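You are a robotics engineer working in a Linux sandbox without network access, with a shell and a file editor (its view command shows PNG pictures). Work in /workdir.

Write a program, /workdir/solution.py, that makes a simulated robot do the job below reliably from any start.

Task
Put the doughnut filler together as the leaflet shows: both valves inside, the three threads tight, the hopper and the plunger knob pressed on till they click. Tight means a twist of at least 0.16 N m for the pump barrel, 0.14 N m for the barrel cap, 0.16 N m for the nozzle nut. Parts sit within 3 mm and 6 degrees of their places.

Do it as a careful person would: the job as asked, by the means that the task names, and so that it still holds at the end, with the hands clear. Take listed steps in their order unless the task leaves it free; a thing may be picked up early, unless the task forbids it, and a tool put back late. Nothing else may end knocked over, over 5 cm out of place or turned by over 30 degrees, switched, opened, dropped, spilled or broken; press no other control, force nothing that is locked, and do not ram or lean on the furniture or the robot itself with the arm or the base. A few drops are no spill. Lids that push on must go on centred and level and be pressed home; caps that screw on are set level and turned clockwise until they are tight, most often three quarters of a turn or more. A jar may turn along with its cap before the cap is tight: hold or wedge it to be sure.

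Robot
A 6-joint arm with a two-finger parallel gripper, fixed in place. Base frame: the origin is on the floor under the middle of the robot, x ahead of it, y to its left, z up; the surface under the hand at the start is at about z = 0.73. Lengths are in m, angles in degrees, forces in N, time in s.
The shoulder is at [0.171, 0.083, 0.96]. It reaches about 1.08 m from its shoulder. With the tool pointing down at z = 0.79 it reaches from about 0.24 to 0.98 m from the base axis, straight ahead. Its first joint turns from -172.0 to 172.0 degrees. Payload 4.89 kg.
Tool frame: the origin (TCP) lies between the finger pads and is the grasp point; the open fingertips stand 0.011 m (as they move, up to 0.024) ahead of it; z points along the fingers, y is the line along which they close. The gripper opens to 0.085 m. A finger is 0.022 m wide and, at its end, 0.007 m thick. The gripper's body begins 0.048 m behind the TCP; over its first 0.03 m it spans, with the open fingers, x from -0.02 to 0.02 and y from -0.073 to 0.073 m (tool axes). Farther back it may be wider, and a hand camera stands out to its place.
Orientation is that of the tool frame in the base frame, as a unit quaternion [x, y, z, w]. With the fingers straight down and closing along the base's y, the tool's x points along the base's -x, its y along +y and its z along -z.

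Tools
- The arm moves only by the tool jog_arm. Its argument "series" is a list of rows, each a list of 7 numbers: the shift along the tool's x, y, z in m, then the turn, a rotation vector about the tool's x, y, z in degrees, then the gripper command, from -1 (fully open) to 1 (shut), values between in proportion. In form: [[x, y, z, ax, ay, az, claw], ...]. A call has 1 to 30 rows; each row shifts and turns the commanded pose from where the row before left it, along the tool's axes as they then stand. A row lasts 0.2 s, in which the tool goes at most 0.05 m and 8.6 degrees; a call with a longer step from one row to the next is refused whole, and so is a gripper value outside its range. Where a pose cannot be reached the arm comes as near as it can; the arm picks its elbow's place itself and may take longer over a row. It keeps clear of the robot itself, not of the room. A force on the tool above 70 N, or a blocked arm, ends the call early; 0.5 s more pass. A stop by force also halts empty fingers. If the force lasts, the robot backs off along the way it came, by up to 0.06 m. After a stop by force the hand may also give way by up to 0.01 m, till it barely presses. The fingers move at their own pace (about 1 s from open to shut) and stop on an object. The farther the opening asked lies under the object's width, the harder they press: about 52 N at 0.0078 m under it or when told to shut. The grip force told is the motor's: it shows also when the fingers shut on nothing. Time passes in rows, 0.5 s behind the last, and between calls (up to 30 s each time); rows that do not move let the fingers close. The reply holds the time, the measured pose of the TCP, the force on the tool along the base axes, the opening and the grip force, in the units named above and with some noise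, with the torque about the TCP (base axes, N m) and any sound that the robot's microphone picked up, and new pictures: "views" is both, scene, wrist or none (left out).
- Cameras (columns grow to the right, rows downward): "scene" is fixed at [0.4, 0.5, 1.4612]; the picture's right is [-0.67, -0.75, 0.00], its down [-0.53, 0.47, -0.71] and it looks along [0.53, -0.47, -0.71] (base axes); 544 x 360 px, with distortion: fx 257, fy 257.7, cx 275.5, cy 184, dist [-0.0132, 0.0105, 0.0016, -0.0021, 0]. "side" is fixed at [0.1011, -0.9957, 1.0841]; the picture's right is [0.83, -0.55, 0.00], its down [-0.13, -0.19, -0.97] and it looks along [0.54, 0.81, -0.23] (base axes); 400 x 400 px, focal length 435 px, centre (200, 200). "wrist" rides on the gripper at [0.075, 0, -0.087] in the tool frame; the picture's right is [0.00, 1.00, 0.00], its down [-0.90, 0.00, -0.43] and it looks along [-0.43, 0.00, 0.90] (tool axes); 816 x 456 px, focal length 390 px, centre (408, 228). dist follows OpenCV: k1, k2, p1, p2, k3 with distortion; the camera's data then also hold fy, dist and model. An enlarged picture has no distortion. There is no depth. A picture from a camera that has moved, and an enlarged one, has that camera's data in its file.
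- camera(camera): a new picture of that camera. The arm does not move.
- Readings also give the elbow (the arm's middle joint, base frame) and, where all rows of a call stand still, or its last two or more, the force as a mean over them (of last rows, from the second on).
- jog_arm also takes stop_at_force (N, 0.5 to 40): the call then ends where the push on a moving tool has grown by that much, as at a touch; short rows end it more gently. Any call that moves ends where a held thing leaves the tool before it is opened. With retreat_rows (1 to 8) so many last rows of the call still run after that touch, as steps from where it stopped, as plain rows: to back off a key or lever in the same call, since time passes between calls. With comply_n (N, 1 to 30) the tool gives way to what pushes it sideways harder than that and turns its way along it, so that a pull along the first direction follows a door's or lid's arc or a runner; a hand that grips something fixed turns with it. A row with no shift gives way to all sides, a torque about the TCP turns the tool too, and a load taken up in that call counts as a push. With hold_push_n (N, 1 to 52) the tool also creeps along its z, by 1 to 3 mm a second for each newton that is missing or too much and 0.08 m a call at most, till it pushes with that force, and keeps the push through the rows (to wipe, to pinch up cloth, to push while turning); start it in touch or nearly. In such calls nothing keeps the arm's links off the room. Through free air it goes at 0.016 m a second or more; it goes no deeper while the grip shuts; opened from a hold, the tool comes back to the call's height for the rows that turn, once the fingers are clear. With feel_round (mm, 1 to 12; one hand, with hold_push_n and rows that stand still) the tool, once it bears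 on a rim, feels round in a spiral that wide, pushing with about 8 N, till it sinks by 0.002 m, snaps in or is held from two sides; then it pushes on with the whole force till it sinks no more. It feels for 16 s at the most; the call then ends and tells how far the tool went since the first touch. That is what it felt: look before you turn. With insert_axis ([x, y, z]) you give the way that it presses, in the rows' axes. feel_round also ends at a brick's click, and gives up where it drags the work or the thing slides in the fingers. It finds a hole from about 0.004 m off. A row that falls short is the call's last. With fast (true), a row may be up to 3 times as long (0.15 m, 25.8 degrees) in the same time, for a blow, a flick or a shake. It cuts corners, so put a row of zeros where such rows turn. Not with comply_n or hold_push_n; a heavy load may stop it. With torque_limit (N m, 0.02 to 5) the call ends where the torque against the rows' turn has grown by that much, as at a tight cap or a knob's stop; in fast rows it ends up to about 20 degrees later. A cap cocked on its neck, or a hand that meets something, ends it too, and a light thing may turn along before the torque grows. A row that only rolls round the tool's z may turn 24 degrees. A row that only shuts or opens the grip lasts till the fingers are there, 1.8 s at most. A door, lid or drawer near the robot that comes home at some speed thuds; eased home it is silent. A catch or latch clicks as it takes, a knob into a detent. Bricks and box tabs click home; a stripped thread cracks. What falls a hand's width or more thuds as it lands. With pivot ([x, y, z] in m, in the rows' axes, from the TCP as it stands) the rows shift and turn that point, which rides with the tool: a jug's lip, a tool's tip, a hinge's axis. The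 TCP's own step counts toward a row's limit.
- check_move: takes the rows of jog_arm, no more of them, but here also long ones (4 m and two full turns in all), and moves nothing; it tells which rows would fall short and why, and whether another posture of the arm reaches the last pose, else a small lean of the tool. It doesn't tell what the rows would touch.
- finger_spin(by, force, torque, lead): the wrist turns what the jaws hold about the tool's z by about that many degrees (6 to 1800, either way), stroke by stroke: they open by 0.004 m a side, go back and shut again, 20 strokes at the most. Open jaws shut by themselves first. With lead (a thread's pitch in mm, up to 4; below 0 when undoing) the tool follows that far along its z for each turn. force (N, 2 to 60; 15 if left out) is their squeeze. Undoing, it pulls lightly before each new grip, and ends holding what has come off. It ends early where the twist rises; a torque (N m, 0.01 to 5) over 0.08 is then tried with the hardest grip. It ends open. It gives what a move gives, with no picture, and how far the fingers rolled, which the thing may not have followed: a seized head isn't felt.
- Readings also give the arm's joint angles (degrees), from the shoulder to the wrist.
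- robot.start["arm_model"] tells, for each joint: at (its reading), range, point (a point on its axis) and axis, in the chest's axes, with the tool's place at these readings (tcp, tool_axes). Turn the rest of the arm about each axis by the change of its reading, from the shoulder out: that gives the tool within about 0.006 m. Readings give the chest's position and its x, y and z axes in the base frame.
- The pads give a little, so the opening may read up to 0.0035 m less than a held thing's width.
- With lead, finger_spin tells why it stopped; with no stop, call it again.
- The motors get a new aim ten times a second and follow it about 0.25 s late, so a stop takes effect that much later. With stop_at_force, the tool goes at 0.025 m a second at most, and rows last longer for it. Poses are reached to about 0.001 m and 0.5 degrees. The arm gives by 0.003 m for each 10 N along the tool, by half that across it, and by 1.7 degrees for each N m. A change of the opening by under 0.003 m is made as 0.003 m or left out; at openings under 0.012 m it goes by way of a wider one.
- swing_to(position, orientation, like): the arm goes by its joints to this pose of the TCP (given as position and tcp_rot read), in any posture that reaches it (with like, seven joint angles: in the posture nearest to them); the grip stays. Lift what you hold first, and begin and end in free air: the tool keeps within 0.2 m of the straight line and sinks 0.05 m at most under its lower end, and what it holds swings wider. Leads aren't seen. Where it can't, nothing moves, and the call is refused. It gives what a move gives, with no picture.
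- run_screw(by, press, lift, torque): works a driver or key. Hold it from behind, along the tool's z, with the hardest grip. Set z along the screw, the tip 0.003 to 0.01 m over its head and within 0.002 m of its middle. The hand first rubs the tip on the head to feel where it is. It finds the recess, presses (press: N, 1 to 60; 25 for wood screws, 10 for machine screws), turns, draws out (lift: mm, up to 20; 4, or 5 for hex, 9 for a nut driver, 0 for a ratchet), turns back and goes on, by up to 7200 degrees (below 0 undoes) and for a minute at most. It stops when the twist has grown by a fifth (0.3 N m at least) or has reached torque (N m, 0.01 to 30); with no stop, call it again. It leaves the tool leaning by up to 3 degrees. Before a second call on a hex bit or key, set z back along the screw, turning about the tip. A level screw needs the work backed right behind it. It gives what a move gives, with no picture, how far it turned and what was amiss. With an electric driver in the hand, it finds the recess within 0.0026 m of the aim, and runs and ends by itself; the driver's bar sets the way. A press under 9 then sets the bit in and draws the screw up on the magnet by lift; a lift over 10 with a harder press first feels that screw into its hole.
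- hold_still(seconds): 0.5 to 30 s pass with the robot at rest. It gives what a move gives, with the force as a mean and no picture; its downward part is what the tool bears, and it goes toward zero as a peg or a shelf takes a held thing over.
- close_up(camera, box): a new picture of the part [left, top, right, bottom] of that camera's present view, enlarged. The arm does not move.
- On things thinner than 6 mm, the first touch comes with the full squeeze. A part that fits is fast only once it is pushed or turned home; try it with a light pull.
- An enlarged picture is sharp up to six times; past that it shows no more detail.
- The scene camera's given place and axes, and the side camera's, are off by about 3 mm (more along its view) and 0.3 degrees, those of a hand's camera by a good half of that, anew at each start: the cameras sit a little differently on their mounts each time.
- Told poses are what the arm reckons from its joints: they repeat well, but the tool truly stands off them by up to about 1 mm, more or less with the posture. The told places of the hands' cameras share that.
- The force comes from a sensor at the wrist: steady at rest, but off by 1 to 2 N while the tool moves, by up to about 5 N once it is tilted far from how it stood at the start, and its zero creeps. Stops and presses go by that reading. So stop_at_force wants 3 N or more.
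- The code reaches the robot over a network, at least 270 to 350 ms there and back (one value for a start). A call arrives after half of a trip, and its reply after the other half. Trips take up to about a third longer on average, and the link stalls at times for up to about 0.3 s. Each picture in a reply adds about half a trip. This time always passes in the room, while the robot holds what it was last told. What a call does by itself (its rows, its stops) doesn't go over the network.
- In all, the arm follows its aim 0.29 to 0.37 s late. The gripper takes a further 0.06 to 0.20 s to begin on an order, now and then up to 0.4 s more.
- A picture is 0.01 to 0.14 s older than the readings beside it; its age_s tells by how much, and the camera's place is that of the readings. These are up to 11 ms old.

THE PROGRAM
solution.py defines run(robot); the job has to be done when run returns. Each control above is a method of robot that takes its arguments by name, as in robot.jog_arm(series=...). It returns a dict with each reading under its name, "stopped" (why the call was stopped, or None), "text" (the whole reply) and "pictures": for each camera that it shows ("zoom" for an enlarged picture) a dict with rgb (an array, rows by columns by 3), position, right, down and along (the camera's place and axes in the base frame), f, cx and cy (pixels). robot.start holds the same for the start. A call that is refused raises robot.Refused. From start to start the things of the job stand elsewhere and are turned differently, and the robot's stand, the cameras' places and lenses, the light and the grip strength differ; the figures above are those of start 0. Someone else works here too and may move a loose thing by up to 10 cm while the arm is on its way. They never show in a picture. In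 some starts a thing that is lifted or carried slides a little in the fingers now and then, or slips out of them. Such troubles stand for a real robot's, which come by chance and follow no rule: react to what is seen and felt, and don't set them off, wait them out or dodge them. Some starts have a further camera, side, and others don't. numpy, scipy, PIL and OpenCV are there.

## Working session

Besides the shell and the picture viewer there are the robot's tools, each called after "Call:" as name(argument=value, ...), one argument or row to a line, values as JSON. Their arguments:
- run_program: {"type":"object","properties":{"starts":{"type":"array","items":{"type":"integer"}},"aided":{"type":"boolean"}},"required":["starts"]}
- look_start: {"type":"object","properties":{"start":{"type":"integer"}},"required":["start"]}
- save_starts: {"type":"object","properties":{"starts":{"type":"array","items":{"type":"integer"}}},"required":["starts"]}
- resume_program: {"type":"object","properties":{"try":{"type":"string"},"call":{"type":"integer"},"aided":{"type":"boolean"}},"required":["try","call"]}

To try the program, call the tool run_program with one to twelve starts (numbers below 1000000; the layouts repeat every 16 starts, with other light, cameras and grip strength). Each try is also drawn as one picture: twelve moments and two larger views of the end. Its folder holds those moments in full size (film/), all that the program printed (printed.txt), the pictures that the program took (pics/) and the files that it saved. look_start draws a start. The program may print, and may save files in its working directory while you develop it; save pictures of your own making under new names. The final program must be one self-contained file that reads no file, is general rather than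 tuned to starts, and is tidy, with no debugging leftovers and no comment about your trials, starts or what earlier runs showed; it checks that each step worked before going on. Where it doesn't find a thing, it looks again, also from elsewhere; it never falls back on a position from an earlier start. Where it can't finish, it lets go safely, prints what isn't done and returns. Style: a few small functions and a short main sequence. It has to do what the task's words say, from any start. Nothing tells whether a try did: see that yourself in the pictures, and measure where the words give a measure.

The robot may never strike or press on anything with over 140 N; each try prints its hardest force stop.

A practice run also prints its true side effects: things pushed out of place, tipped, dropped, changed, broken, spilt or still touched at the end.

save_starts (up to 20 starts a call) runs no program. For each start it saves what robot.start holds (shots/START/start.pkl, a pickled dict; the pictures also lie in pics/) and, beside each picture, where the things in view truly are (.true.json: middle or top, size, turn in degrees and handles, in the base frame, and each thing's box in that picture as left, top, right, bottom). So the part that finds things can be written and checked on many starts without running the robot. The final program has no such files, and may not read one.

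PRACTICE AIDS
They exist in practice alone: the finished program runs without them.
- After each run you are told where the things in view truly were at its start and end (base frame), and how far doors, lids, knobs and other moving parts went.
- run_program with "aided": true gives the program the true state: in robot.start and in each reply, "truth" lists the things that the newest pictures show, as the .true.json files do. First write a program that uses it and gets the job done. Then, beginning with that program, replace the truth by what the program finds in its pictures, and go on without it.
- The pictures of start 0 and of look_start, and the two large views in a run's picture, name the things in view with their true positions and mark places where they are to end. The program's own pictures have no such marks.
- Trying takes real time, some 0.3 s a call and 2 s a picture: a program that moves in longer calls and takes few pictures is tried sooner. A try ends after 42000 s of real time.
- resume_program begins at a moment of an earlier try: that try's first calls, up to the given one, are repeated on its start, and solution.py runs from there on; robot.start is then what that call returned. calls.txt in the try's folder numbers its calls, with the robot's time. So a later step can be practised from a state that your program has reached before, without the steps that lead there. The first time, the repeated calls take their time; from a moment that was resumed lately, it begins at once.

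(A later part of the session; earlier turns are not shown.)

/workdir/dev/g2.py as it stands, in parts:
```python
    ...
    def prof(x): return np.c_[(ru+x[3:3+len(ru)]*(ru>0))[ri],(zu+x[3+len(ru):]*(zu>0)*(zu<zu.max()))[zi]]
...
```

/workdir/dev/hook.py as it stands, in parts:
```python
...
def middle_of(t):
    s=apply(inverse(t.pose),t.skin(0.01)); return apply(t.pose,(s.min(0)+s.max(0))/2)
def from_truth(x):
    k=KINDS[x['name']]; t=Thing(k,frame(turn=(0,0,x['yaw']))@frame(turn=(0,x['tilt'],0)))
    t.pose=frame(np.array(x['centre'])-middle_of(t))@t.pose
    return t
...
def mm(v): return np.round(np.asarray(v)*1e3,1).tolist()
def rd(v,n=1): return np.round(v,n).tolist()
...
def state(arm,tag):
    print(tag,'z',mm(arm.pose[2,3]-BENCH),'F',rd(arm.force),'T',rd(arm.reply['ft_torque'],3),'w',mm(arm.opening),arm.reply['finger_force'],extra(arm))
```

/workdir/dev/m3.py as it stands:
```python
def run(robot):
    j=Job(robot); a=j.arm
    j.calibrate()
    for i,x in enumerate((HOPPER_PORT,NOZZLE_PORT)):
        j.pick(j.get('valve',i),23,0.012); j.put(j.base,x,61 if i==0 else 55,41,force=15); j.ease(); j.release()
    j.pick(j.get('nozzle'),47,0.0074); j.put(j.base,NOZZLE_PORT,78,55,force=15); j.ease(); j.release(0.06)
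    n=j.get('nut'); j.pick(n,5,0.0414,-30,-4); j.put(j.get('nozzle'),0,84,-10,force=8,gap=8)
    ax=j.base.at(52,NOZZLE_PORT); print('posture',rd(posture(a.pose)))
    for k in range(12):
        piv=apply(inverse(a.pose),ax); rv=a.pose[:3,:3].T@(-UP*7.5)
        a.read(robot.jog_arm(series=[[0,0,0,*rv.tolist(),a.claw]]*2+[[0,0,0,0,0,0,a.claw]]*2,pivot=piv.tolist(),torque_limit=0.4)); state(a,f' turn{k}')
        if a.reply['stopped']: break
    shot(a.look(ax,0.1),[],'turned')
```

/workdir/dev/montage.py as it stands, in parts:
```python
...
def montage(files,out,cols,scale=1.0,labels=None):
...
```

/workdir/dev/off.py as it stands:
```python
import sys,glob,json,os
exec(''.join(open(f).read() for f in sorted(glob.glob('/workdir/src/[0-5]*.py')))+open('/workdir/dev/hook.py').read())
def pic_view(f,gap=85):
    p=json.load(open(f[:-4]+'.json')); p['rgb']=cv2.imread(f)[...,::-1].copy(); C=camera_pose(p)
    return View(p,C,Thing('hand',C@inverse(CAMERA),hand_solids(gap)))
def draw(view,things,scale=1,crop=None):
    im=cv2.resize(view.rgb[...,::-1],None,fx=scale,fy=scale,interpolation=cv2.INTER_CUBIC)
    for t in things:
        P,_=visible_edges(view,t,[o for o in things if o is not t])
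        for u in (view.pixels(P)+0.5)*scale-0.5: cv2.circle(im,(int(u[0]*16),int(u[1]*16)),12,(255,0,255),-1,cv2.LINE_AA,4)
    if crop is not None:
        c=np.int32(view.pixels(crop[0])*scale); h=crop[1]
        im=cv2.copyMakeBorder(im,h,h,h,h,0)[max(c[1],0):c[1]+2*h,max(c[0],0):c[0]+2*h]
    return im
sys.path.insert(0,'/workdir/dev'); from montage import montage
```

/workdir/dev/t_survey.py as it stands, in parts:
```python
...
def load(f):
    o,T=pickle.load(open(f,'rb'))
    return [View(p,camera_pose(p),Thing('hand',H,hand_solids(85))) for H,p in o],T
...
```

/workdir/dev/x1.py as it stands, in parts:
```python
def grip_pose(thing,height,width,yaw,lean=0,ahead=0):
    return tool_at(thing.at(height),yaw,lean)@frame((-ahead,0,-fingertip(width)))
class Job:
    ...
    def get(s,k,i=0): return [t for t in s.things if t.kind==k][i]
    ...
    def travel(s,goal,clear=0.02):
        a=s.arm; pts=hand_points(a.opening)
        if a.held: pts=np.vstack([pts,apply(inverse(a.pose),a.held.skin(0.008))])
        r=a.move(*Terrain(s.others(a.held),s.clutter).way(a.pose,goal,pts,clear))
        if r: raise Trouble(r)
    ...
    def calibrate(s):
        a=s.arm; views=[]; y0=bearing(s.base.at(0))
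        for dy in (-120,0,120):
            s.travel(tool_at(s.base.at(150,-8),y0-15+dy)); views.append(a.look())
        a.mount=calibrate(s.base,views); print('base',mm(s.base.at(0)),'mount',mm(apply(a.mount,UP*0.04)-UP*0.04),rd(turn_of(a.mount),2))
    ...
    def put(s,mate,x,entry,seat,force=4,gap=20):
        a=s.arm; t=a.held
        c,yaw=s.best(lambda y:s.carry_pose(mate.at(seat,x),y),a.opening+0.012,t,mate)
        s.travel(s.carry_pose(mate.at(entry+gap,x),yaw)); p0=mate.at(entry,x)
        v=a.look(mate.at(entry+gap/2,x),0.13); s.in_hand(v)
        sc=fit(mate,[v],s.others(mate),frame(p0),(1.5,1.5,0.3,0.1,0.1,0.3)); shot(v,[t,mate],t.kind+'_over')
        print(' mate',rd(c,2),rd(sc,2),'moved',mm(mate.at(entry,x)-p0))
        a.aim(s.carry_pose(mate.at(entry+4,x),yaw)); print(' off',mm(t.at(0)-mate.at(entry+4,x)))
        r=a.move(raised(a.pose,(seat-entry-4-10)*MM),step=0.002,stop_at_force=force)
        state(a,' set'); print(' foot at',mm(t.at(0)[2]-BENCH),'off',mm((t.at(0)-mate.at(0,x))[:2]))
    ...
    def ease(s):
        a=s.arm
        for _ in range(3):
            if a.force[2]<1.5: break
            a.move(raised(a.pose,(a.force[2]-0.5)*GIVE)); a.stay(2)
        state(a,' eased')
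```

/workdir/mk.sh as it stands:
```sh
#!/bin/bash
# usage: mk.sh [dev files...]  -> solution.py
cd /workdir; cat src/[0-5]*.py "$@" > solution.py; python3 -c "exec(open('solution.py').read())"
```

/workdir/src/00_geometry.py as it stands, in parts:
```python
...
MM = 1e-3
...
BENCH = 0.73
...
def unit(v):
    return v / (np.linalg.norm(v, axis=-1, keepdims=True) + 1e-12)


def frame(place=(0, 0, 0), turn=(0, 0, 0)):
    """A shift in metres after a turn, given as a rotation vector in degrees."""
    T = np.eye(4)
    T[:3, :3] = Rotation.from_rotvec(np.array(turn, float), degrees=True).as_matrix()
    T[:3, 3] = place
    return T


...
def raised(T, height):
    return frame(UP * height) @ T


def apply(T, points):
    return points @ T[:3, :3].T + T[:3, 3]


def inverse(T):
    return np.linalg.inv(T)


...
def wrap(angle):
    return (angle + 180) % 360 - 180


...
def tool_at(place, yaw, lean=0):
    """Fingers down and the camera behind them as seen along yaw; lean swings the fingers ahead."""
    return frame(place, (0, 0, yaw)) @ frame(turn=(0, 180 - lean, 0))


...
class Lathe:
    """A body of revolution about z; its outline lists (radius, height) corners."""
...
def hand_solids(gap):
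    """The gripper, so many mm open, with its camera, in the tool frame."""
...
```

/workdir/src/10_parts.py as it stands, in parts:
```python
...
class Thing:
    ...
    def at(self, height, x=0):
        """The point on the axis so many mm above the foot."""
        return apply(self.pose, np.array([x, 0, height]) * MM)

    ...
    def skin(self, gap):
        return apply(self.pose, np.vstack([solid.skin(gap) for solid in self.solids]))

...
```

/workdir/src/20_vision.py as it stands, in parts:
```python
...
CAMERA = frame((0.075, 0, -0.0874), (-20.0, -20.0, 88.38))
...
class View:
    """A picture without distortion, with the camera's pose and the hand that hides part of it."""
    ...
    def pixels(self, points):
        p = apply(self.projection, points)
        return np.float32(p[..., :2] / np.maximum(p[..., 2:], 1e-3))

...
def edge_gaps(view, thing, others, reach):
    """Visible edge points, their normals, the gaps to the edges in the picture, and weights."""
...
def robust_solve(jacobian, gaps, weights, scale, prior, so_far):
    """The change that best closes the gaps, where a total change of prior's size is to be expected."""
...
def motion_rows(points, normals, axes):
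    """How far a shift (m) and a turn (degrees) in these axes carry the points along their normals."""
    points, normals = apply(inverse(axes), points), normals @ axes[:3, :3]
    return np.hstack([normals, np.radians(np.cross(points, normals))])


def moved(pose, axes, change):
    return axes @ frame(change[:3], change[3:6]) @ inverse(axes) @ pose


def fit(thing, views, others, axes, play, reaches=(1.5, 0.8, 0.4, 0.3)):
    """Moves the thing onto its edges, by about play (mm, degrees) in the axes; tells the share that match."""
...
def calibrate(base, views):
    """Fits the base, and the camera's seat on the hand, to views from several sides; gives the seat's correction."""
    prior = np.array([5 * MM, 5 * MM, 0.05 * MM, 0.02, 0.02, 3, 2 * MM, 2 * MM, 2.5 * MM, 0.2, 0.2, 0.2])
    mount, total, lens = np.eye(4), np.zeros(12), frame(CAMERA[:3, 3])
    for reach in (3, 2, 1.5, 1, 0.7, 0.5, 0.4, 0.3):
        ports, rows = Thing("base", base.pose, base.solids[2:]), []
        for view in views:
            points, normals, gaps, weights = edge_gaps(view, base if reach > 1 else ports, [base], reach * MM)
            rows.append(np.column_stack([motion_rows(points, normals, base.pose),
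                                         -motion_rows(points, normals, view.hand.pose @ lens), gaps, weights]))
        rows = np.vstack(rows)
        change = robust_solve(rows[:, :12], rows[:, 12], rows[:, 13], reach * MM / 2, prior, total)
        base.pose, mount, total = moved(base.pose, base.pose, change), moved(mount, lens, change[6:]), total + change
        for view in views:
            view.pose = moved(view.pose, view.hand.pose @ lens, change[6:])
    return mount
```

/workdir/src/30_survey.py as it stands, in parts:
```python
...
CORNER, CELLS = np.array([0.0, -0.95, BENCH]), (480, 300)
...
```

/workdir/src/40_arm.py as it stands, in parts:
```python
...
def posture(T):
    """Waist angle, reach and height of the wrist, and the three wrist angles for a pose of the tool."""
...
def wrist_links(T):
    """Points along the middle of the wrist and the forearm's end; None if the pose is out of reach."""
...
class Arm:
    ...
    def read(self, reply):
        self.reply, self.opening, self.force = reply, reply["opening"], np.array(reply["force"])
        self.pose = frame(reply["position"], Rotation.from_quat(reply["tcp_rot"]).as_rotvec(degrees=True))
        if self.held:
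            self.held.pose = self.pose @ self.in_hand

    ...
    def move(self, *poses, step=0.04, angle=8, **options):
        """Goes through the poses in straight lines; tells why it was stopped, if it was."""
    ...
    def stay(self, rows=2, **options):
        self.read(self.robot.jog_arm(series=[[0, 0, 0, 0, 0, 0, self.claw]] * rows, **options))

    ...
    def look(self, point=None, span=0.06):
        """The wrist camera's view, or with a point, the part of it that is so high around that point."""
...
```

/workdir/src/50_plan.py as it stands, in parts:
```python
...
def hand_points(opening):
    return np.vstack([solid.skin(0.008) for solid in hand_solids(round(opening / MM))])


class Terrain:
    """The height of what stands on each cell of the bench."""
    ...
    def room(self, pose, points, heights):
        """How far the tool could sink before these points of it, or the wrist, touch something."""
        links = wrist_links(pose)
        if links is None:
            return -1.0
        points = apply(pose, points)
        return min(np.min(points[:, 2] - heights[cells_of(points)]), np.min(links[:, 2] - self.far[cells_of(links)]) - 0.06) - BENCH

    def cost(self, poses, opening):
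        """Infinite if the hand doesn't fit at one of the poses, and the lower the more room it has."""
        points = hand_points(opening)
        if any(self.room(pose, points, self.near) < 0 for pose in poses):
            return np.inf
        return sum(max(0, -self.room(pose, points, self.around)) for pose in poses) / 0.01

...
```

```bash
cd /workdir && head -22 runs/011_start0/printed.txt | cut -c1-170; python3 - <<'E'
exec(open('/workdir/dev/off.py').read()+open('/workdir/dev/x1.py').read())
n=from_truth({'name':'nozzle nut','centre':[0.6,-0.2,0.738],'yaw':0,'tilt':0})
G=grip_pose(n,5,0.0414,0,-30,-4); T=Terrain([],np.zeros(CELLS,np.float32)); P=hand_points(0.065)
print(T.room(G,P,T.near),apply(G,P)[:,2].min(),P[apply(G,P)[:,2].argmin()],wrist_links(G),posture(G))
E
```

```text
base [586.0, -231.1, 729.5] mount [0.2, 1.1, 4.0] [0.32, -0.13, -0.02]
valve cost 0.01 fit 0.67 moved [-1.3, 0.4, 0.6]
 gripped z 48.0 F [0.2, -0.1, 0.5] T [0.01, 0.04, 0.02] w 11.9 38.7 mean force: [0.29, -0.03, 0.64]
 held 0.67 foot [-1.2, -0.5, 48.9] was [-0.1, -0.6, 47.4] axis [0.8, 0.2] F [0.5, 0.1, -0.2]
 held 0.67 foot [-1.8, -0.5, 49.6] was [-1.2, -0.5, 48.9] axis [0.4, 0.5] F [0.6, 0.7, -0.3]
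 mate 0.0 0.68 moved [0.0, 0.3, 0.1]
 off [0.3, 0.3, -0.2]
 set z 88.9 F [0.5, -0.2, -0.5] T [-0.09, -0.06, 0.02] w 11.9 39.0 stopped in row 17: the force on the tool changed by as much as was asked; the commanded pose now lies o
 foot at 39.3 off [1.2, -0.5]
 eased z 88.9 F [0.5, -0.2, -0.5] T [-0.09, -0.06, 0.02] w 11.9 39.0 stopped in row 17: the force on the tool changed by as much as was asked; the commanded pose now lies
 after 0.8 [0.1, -0.6, -0.6] foot z 39.9
valve cost 0.0 fit 0.77 moved [0.9, -0.4, -1.3]
 gripped z 45.7 F [0.2, 0.0, 0.2] T [0.02, 0.03, 0.0] w 11.9 38.5 mean force: [0.22, 0.18, 0.18]
 held 0.77 foot [0.0, -0.1, 47.2] was [0.5, -0.1, 47.0] axis [-0.2, -0.0] F [0.4, 0.3, -0.4]
 held 0.69 foot [-0.1, -0.3, 47.0] was [0.0, -0.1, 47.2] axis [0.3, -0.1] F [0.6, 0.4, -0.1]
 mate 0.02 0.76 moved [0.2, 0.3, 0.0]
 off [-0.2, 0.0, 0.2]
 set z 86.9 F [0.4, 0.3, 1.4] T [-0.01, 0.02, 0.01] w 11.9 37.5 stopped in row 14: the force on the tool changed by as much as was asked; the commanded pose now lies on t
 foot at 39.9 off [1.6, -0.5]
 eased z 86.9 F [0.4, 0.3, 1.4] T [-0.01, 0.02, 0.01] w 11.9 37.5 stopped in row 14: the force on the tool changed by as much as was asked; the commanded pose now lies on
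 after 0.8 [0.3, -0.5, 1.3] foot z 40.8
nozzle cost 0.0 fit 0.8 moved [-0.5, 0.3, 0.9]
-1.0 2.7337155662851615 [-0.011      -0.04        0.01722745] None [-178.64663213    2.79599888    2.00371312  -29.99307867    0.67663674
 -178.82789455]
```

```bash
cd /workdir && sed -i 's/frame((-ahead,0,-fingertip(width)))/frame((-ahead*MM,0,-fingertip(width)))/' dev/x1.py && python3 - <<'E'
s=open('/workdir/dev/hook.py').read()
s=s.replace("[:400]","[:400].replace('the force on the tool changed by as much as was asked; the commanded pose now lies on the row\\'s line, as far along as the tool got','F')")
open('/workdir/dev/hook.py','w').write(s)
s=open('/workdir/dev/x1.py').read()
s=s.replace("        r=a.move(raised(a.pose,(seat-entry-4-10)*MM)","""        if t.kind=='valve':
            for k in range(5):
                a.move(raised(a.pose,-0.003)); a.stay(2); print('   ',mm(t.at(0)-mate.at(0,x)),rd(a.force))
                if a.force[2]>8: break
        r=a.move(raised(a.pose,(seat-entry-4-10)*MM)""")
s=s.replace("        state(a,' eased')\n","")
open('/workdir/dev/x1.py','w').write(s)
s=open('/workdir/dev/m3.py').read()
s=s.replace("    j.calibrate()\n","""    j.calibrate()
    if abs(j.base.at(0)[0]-0.585)>0.003: return data(j)
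""")
s+='''def data(j):
    a=j.arm; out={}
    for k in ('valve','nozzle','nut','cap','knob','lid','spring','piston'):
        t=j.get(k); m=middle_of(t); h=2*(m[2]-BENCH); T=Terrain(j.things,j.clutter); used=[]; out[k]=(t.pose,[])
        for lean in (-35,0,0,30,45):
            def f(y):
                C=tool_at(m,y,lean); d=0.11+0.9*h*(lean<10)+0.4*h
                return C@frame((0.02*(lean>10),0,0))@frame(-(CAMERA[:3,3]+unit(np.array([-0.5,0,0.86]))*d)+[0,0,0])
            c=min((T.cost([f(y),raised(f(y),-0.008)],0.085)+sum(abs(wrap(y-u))<70 for u in used)*0.5+abs(posture(f(y))[5])/400,y) for y in range(0,360,15))
            if c[0]>5: continue
            used.append(c[1]); j.travel(f(c[1]),0.03); v=a.look(m,max(h,2*np.abs(t.skin(0.01)-m)[:,:2].max())*1.35); out[k][1].append((v.rgb,v.pose,v.lens,v.hand.pose))
    pickle.dump(out,open('parts.pkl','wb'))
'''
open('/workdir/dev/m3.py','w').write(s)
E
./mk.sh dev/hook.py dev/x1.py dev/m3.py
```

```text
(no output)
```

Call:
run_program(
  starts=[0,5],
  aided=true,
)

```text
start 0: the program ran to its end; ended at 257 s after 137 calls; force stops 0; side effects: jf ring is still touched; picture: runs/012_start0/film.png
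truly, at the start (base frame, m): filler base middle [0.576, -0.226, 0.76], turned -24.0 degrees; valve middle [0.779, 0.03, 0.748], turned 116.0 degrees; valve middle [0.687, -0.079, 0.748], turned 26.0 degrees; piston middle [0.734, -0.4, 0.791], turned -105.0 degrees; return spring middle [0.634, -0.546, 0.745], turned -73.0 degrees; filling nozzle middle [0.531, -0.548, 0.772], turned -78.0 degrees; hopper lid middle [0.434, 0.149, 0.747], turned -16.0 degrees; pump barrel middle [0.371, -0.397, 0.749], turned -177.0 degrees; barrel cap middle [0.768, -0.27, 0.738], turned 102.0 degrees; plunger knob middle [0.532, -0.378, 0.744], turned 149.0 degrees; nozzle nut middle [0.812, -0.461, 0.738], turned -2.0 degrees; hopper middle [0.666, 0.129, 0.776], turned 142.0 degrees
truly, at the end (base frame, m): filler base middle [0.576, -0.226, 0.76], turned -24.0 degrees; valve middle [0.507, -0.195, 0.79], turned 86.0 degrees; valve middle [0.653, -0.261, 0.789], turned 7.0 degrees; piston middle [0.734, -0.4, 0.791], turned -105.0 degrees; return spring middle [0.634, -0.546, 0.745], turned -73.0 degrees; filling nozzle middle [0.653, -0.261, 0.827], turned -58.0 degrees; hopper lid middle [0.434, 0.149, 0.747], turned -16.0 degrees; pump barrel middle [0.371, -0.397, 0.749], turned -177.0 degrees; barrel cap middle [0.768, -0.27, 0.738], turned 102.0 degrees; plunger knob middle [0.532, -0.378, 0.744], turned 149.0 degrees; nozzle nut middle [0.653, -0.261, 0.787], turned -75.0 degrees; hopper middle [0.666, 0.129, 0.776], turned 142.0 degrees; piston holder middle [0.734, -0.4, 0.741], turned -105.0 degrees; leaflet middle [0.917, -0.168, 0.863], turned -91.0 degrees; draining board middle [0.648, 0.04, 0.739], turned -90.0 degrees; order ticket middle [0.598, -0.618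, 0.769], turned -90.0 degrees
.7, 0.4]
    [0.4, -0.2, 45.6] [0.2, 0.5, 3.5]
 set z 87.5 F [0.4, 0.1, 0.7] T [0.02, 0.06, 0.02] w 11.9 37.9 stopped in row 7: F
 foot at 39.3 off [1.2, -0.4]
 after 0.79 [-0.1, -0.4, 2.3] foot z 41.6
nozzle cost 0.0 fit 0.78 moved [-0.3, 0.3, 1.0]
 gripped z 71.7 F [0.2, 0.3, 0.3] T [-0.04, 0.04, 0.02] w 7.7 52.2 mean force: [0.31, 0.29, 0.12]
 held 0.64 foot [1.2, -0.4, 70.2] was [0.5, 0.3, 70.7] axis [0.9, 0.8] F [0.3, 0.3, -0.1]
 held 0.74 foot [1.2, -0.3, 69.2] was [1.2, -0.4, 70.2] axis [1.0, 1.0] F [0.2, 0.3, -0.2]
 mate 0.02 0.69 moved [0.2, -0.3, -0.0]
 off [0.8, 0.0, 0.2]
 set z 126.5 F [0.7, -0.3, 0.3] T [-0.04, 0.1, 0.0] w 7.7 51.9 stopped in row 18: F
 foot at 57.4 off [0.8, 0.3]
 after 0.74 [-0.9, -0.4, 0.8] foot z 58.2
nut cost 0.35 fit 0.91 moved [1.0, 0.6, 1.6]
 gripped z 27.7 F [1.1, 0.4, -0.2] T [-0.03, 0.07, 0.07] w 42.0 44.5 mean force: [1.03, 0.34, -0.52]
 held 0.91 foot [-5.9, 0.9, 26.5] was [-6.4, 0.1, 26.4] axis [28.4, -0.1] F [0.4, 1.2, -1.1]
 held 0.91 foot [-5.1, -0.1, 26.0] was [-5.9, 0.9, 26.5] axis [28.3, -0.2] F [0.7, -0.1, 0.6]
 mate 2.13 0.62 moved [0.5, -0.8, -0.1]
 off [-0.5, 1.1, 0.6]
 set z 77.3 F [0.7, 0.3, 0.5] T [0.02, 0.03, 0.09] w 41.6 43.9 stopped in row 21: F
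 foot at 52.2 off [0.1, 1.0]
posture [-31.4, 0.8, 0.1, 27.9, 10.5, -18.8]
 turn0 z 77.2 F [-1.3, 1.1, -2.3] T [0.19, 0.08, 0.14] w 41.6 43.9 mean force: [-1.46, 0.89, -1.91]
 turn1 z 77.2 F [-1.0, 3.5, -0.6] T [0.01, 0.06, 0.21] w 41.6 43.8 mean force: [-1.68, 2.58, -1.39]
 turn2 z 77.0 F [-5.8, 3.7, -1.9] T [0.11, -0.07, 0.22] w 41.6 44.2 mean force: [-4.95, 3.83, -2.11]
 turn3 z 76.8 F [-5.0, 3.5, -1.9] T [0.0, 0.0, 0.14] w 41.6 43.8 mean force: [-4.66, 3.84, -1.82]
 turn4 z 76.6 F [-3.7, 6.6, -2.2] T [-0.1, 0.05, 0.17] w 41.6 43.8 mean force: [-3.48, 6.31, -1.93]
 turn5 z 76.4 F [-3.7, 4.4, -4.1] T [-0.18, 0.24, 0.15] w 41.6 43.8 mean force: [-3.71, 4.79, -4.32]
 turn6 z 76.4 F [-4.9, 3.2, -6.9] T [-0.09, 0.02, 0.15] w 41.6 44.4 mean force: [-5.21, 3.96, -5.24]
 turn7 z 76.2 F [-8.1, 7.3, -3.6] T [-0.15, 0.02, 0.12] w 41.6 44.3 mean force: [-6.75, 6.05, -4.81]
 turn8 z 76.0 F [-7.6, 6.1, -5.0] T [0.07, 0.09, 0.09] w 41.6 44.3 mean force: [-7.23, 5.96, -4.77]
 turn9 z 75.9 F [-7.8, 5.7, -3.8] T [0.07, 0.04, 0.07] w 41.6 44.5 mean force: [-7.56, 5.85, -3.9]
 turn10 z 75.9 F [-5.3, 7.1, -3.9] T [0.17, 0.11, 0.04] w 41.6 44.2 mean force: [-6.16, 6.74, -3.95]
 turn11 z 75.8 F [-7.8, 9.4, -3.5] T [0.03, 0.0, 0.08] w 41.6 44.0 mean force: [-7.76, 7.59, -4.07]

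start 5: the program ran to its end; ended at 266 s after 111 calls; force stops 0; side effects: none; picture: runs/012_start5/film.png
truly, at the start (base frame, m): filler base middle [0.578, -0.185, 0.76], turned -90.0 degrees; valve middle [0.401, -0.106, 0.748], turned 109.0 degrees; valve middle [0.762, 0.111, 0.748], turned -167.0 degrees; piston middle [0.636, -0.45, 0.791], turned -69.0 degrees; return spring middle [0.545, -0.369, 0.745], turned 165.0 degrees; filling nozzle middle [0.721, -0.44, 0.772], turned -171.0 degrees; hopper lid middle [0.73, 0.29, 0.747], turned -71.0 degrees; pump barrel middle [0.453, -0.191, 0.749], turned 135.0 degrees; barrel cap middle [0.48, -0.419, 0.738], turned -150.0 degrees; plunger knob middle [0.56, -0.473, 0.744], turned 102.0 degrees; nozzle nut middle [0.663, -0.353, 0.738], turned -61.0 degrees; hopper middle [0.704, -0.168, 0.77], turned -2.0 degrees; leaflet middle [0.867, -0.185, 0.863], turned -90.0 degrees; piston holder middle [0.636, -0.45, 0.741], turned -69.0 degrees; draining board middle [0.598, 0.04, 0.739], turned -90.0 degrees
truly, at the end (base frame, m): filler base middle [0.578, -0.185, 0.76], turned -90.0 degrees; valve middle [0.401, -0.106, 0.748], turned 109.0 degrees; valve middle [0.762, 0.111, 0.748], turned -167.0 degrees; piston middle [0.636, -0.45, 0.791], turned -69.0 degrees; return spring middle [0.545, -0.369, 0.745], turned 165.0 degrees; filling nozzle middle [0.721, -0.44, 0.772], turned -171.0 degrees; hopper lid middle [0.73, 0.29, 0.747], turned -71.0 degrees; pump barrel middle [0.453, -0.191, 0.749], turned 135.0 degrees; barrel cap middle [0.48, -0.419, 0.738], turned -150.0 degrees; plunger knob middle [0.56, -0.473, 0.744], turned 102.0 degrees; nozzle nut middle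 [0.663, -0.353, 0.738], turned -61.0 degrees; hopper middle [0.704, -0.168, 0.77], turned -2.0 degrees; piston holder middle [0.636, -0.45, 0.741], turned -69.0 degrees; order ticket middle [0.548, -0.618, 0.769], turned -90.0 degrees; ticket holder middle [0.548, -0.618, 0.742], turned -90.0 degrees; sealed pineapple doughnut middle [0.578, -0.731, 0.77], turned -90.0 degrees
base [577.6, -196.1, 729.5] mount [-0.6, -0.4, 1.0] [0.0, 0.04, 0.0]
```

```bash
cd /workdir && head -29 runs/012_start0/printed.txt | cut -c1-110 | grep -v gripped; cat > dev/prof.py <<'E'
exec(open('/workdir/dev/off.py').read())
def load_parts(f):
    D=pickle.load(open(f,'rb')); out={}
    for k,(pose,vs) in D.items():
        V=[]
        for rgb,P,K,H in vs:
            v=View({'rgb':rgb,'f':K[0,0],'cx':K[0,2]+0.5,'cy':K[1,2]+0.5},P,Thing('hand',H,hand_solids(85))); V.append(v)
        out[k]=(Thing(k,pose),V)
    return out
def side_view(v,t,res=0.1,R=None,H=None):
    """picture rectified onto the axial plane facing the camera"""
    s=apply(inverse(t.pose),t.skin(0.01)); R=s[:,0].max()/MM+4; H=s[:,2].max()/MM+4
    e=v.eye-t.at(0); x=unit(np.cross(t.axis,e))
    X,Z=np.meshgrid(np.arange(-R,R,res),np.arange(H+R*0.5,-R*0.6,-res))
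    return cv2.remap(v.rgb[...,::-1],v.pixels(t.at(0)+X[...,None]*x*MM+Z[...,None]*t.axis*MM),None,cv2.INTER_CUBIC)
if __name__=='__main__':
    D=load_parts('runs/012_start5/parts.pkl'); ims=[]
    for k in sys.argv[1:]:
        t,V=D[k]; t.pose[2,3]=BENCH
        sc=fit(t,V,[],t.pose,(3,3,0.01,0.01,0.01,0.01),(2,1.5,1,0.5,0.3)); print(k,len(V),sc)
        for v in [V[0],V[1],V[-1]]:
            im=draw(v,[t]); ims.append(im[:,160:660])
    montage(ims,'tmp/a.png',3)
E
python3 dev/prof.py valve nozzle nut
```

```text
base [586.0, -231.1, 729.5] mount [0.2, 1.1, 4.0] [0.32, -0.13, -0.02]
valve cost 0.01 fit 0.7 moved [-1.1, -0.0, 0.4]
 held 0.72 foot [-0.6, -0.4, 48.2] was [-0.1, 0.4, 46.9] axis [1.0, 0.5] F [-0.1, 0.2, -0.5]
 held 0.72 foot [-1.1, -0.1, 48.0] was [-0.6, -0.4, 48.2] axis [1.1, 0.5] F [0.2, 0.3, 0.5]
 mate 0.0 0.67 moved [0.2, 0.4, 0.0]
 off [0.3, -0.2, -0.4]
    [0.2, -0.2, 61.7] [0.3, 0.4, 0.2]
    [-0.3, 0.1, 58.7] [-0.1, 0.1, 0.3]
    [-0.2, 0.3, 55.6] [0.1, 0.9, -0.1]
    [-0.3, 0.1, 52.5] [-0.2, -0.1, 0.1]
    [-0.2, 0.4, 49.5] [0.1, 0.1, -0.1]
 set z 88.6 F [0.1, -0.2, 1.0] T [-0.01, -0.04, 0.02] w 11.9 39.4 stopped in row 9: F
 foot at 40.6 off [0.7, -0.4]
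 after 0.83 [0.4, -1.4, -0.7] foot z 40.1
valve cost 0.0 fit 0.77 moved [0.9, -0.4, -1.3]
 held 0.74 foot [-0.2, -0.4, 47.6] was [0.4, 0.3, 47.7] axis [0.3, 0.3] F [0.8, 0.2, 0.2]
 held 0.69 foot [-0.3, -0.5, 48.2] was [-0.2, -0.4, 47.6] axis [-0.0, 0.3] F [0.6, 0.4, -0.2]
 mate 0.02 0.79 moved [-0.2, 0.1, 0.1]
 off [0.1, 0.1, -0.0]
    [0.2, -0.1, 56.2] [-0.1, 0.8, -0.2]
    [0.1, -0.2, 53.1] [0.0, 0.6, -0.2]
    [0.3, 0.2, 50.2] [0.3, 0.4, 0.5]
    [0.3, -0.0, 47.0] [0.7, 0.7, 0.4]
    [0.4, -0.2, 45.6] [0.2, 0.5, 3.5]
 set z 87.5 F [0.4, 0.1, 0.7] T [0.02, 0.06, 0.02] w 11.9 37.9 stopped in row 7: F
 foot at 39.3 off [1.2, -0.4]
 after 0.79 [-0.1, -0.4, 2.3] foot z 41.6
valve 5 0.7360846173903058
nozzle 5 0.6910453089981381
nut 3 0.8243587127840425
```

View /workdir/tmp/a.png

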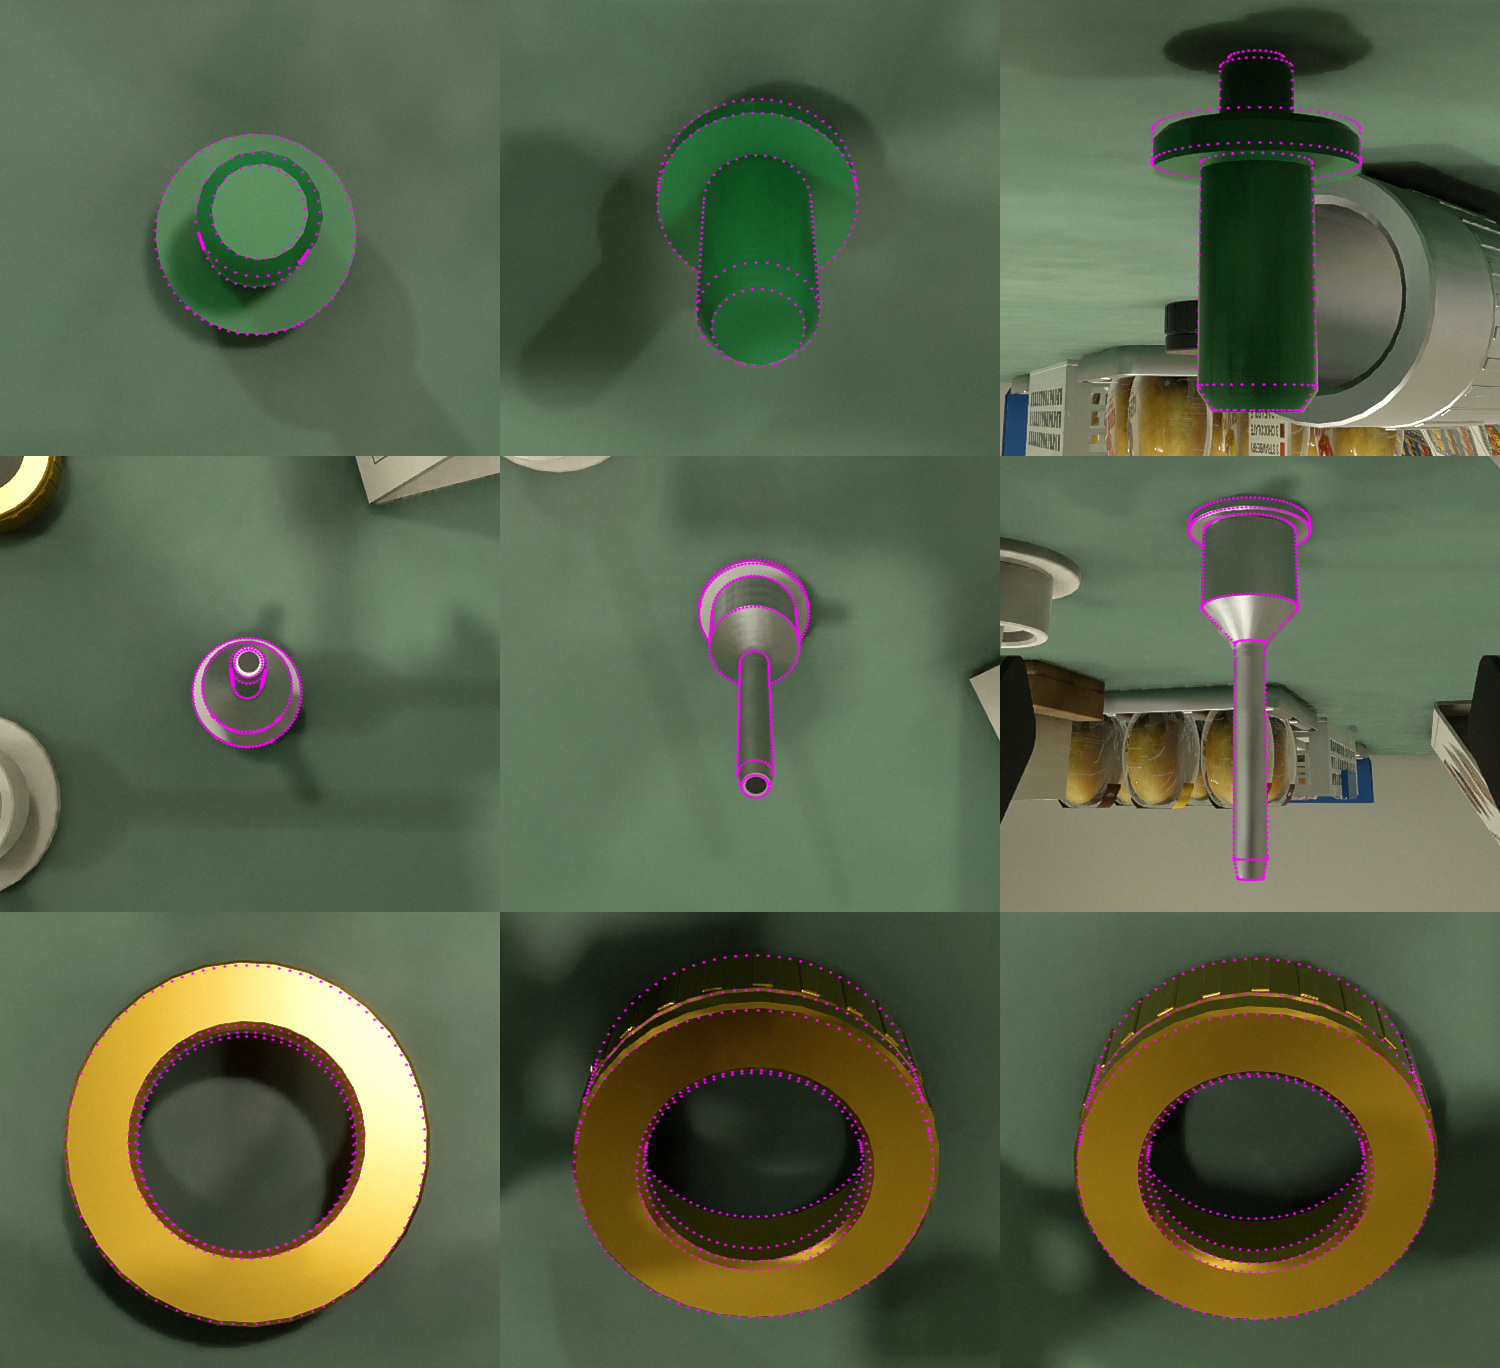

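```bash
cd /workdir && sed -i 's/prior = np.array(\[5 \* MM, 5 \* MM, 0.05 \* MM, 0.02, 0.02, 3/prior = np.array([5 * MM, 5 * MM, 1e-6, 1e-3, 1e-3, 3/' src/20_vision.py && cat > dev/prof2.py <<'E'
exec(open('/workdir/dev/prof.py').read().split("if __name__")[0])
def refine(t,V,others=(),free_pose=False,dz=0.0005):
    O=t.solids[0].outline/MM; n=len(O); top=O[:,1].max()
    # tie equal neighbours
    idx=-np.ones((n,2),int); k=0
    for c in range(2):
        for i in range(n):
            if O[i,c]==0 or (c==1 and O[i,c]==top): continue
            if i and O[i,c]==O[i-1,c]: idx[i,c]=idx[i-1,c]
            else: idx[i,c]=k; k+=1
    for v in V: v.pose=frame(v.hand.axis*dz)@v.pose
    N=k+6+3*len(V); tot=np.zeros(N); prior=np.r_[np.ones(k)*0.7*MM,[3*MM,3*MM,1e-6,1e-3,1e-3,1e-3] if not free_pose else [3*MM]*3+[2]*3,np.ones(3*len(V))*0.12*MM]
    for reach in (1.2,0.8,0.5,0.4,0.3,0.25,0.2,0.2):
        R=[]
        for vi,v in enumerate(V):
            p,nr,g,w=edge_gaps(v,t,list(others),reach*MM)
            L=apply(inverse(t.pose),p); nl=nr@t.pose[:3,:3]; rz=np.c_[np.hypot(L[:,0],L[:,1]),L[:,2]]/MM
            A,B=O,np.roll(O,-1,0); u=np.clip(((rz[:,None]-A)*(B-A)).sum(-1)/((B-A)**2).sum(-1),0,1)
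            d=np.linalg.norm(A+u[...,None]*(B-A)-rz[:,None],axis=-1); s=d.argmin(1); u=u[np.arange(len(s)),s]
            comp=np.c_[(unit(L[:,:2])*nl[:,:2]).sum(1),nl[:,2]]; J=np.zeros((len(p),N+1))
            for c in range(2):
                np.add.at(J,(np.arange(len(p)),idx[s,c]),comp[:,c]*(1-u)); np.add.at(J,(np.arange(len(p)),idx[(s+1)%n,c]),comp[:,c]*u)
            J=J[:,:N]; J[:,k:k+6]=motion_rows(p,nr,t.pose); J[:,k+6+3*vi:k+9+3*vi]=-nr
            R.append(np.c_[J,g,w])
        R=np.vstack(R); ch=robust_solve(R[:,:N],R[:,N],R[:,N+1]/10,reach*MM/2,prior,tot); tot+=ch
        O=O+np.r_[ch[:k],0][idx]/MM; t.solids=[Lathe(O)]; t.pose=moved(t.pose,t.pose,ch[k:k+6])
        for vi,v in enumerate(V): v.pose=frame(ch[k+6+3*vi:k+9+3*vi])@v.pose
    print(f'"{t.kind}": [Lathe({[tuple(rd(o,1)) for o in O]})],'.replace('.0,',',').replace('.0)',')'),' shifts',mm(np.abs(tot[k+6:]).max()))
if __name__=='__main__':
    D=load_parts('runs/012_start5/parts.pkl'); ims=[]
    for k,(t,V) in D.items():
        t.pose[2,3]=BENCH+0.004*(k=='piston'); oth=[Thing('holder',raised(t.pose,-0.004))] if k=='piston' else []
        fit(t,V,oth,t.pose,(3,3,0.001,0.001,0.001,0.01),(2,1.5,1,0.5)); refine(t,V,oth)
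        if k in sys.argv[1:]:
            for v in [V[0],V[1],V[-1]]: ims.append(draw(v,[t]+oth)[:,160:660])
    montage(ims,'tmp/a.png',6,0.66)
E
python3 dev/prof2.py cap knob lid spring piston nut
```

```text
"valve": [Lathe([(0, 0), (3.1, 0), (3.9, 0.9), (3.9, 8.3), (10.9, 8.3), (10.9, 11.4), (5.9, 11.4), (5.9, 33.5), (4.4, 36), (0, 36)])],  shifts 0.1
"nozzle": [Lathe([(10, 0), (15.5, 0), (15.5, 2.7), (12.2, 2.7), (12.2, 23), (3.8, 31.8), (3.8, 80), (2.6, 84), (0, 84), (0, 30), (10, 21)])],  shifts 0.1
"nut": [Lathe([(16.7, 0), (20.9, 0), (20.9, 11), (20.4, 16), (13.3, 16), (12.7, 14.7), (12.7, 12.4), (16.5, 12.4)])],  shifts 0.2
"cap": [Lathe([(19.4, 0), (24.1, 0), (23.6, 16), (6.4, 16), (5.4, 14.5), (5.4, 11.9), (19.4, 11.9)])],  shifts 0.1
"knob": [Lathe([(5, 0), (12, 0), (12, 15.1), (19.8, 15.1), (19.8, 24.3), (18.3, 26.3), (0, 29), (0, 12), (5, 12)])],  shifts 0.1
"lid": [Lathe([(0, 0), (42, 0), (42, 6.5), (49, 6.5), (49, 9.7), (8.2, 12), (8.2, 19.3), (12.6, 19.3), (12.6, 33), (0, 34)])],  shifts 0.1
"spring": [Lathe([(6.1, 0), (8.3, 0), (8.3, 30), (6.2, 30)])],  shifts 0.0
"piston": [Lathe([(0, 0), (12.5, 0), (12.5, 13.4), (4.9, 13.4), (4.9, 113.4), (3.7, 115), (0, 115)])],  shifts 0.1
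```

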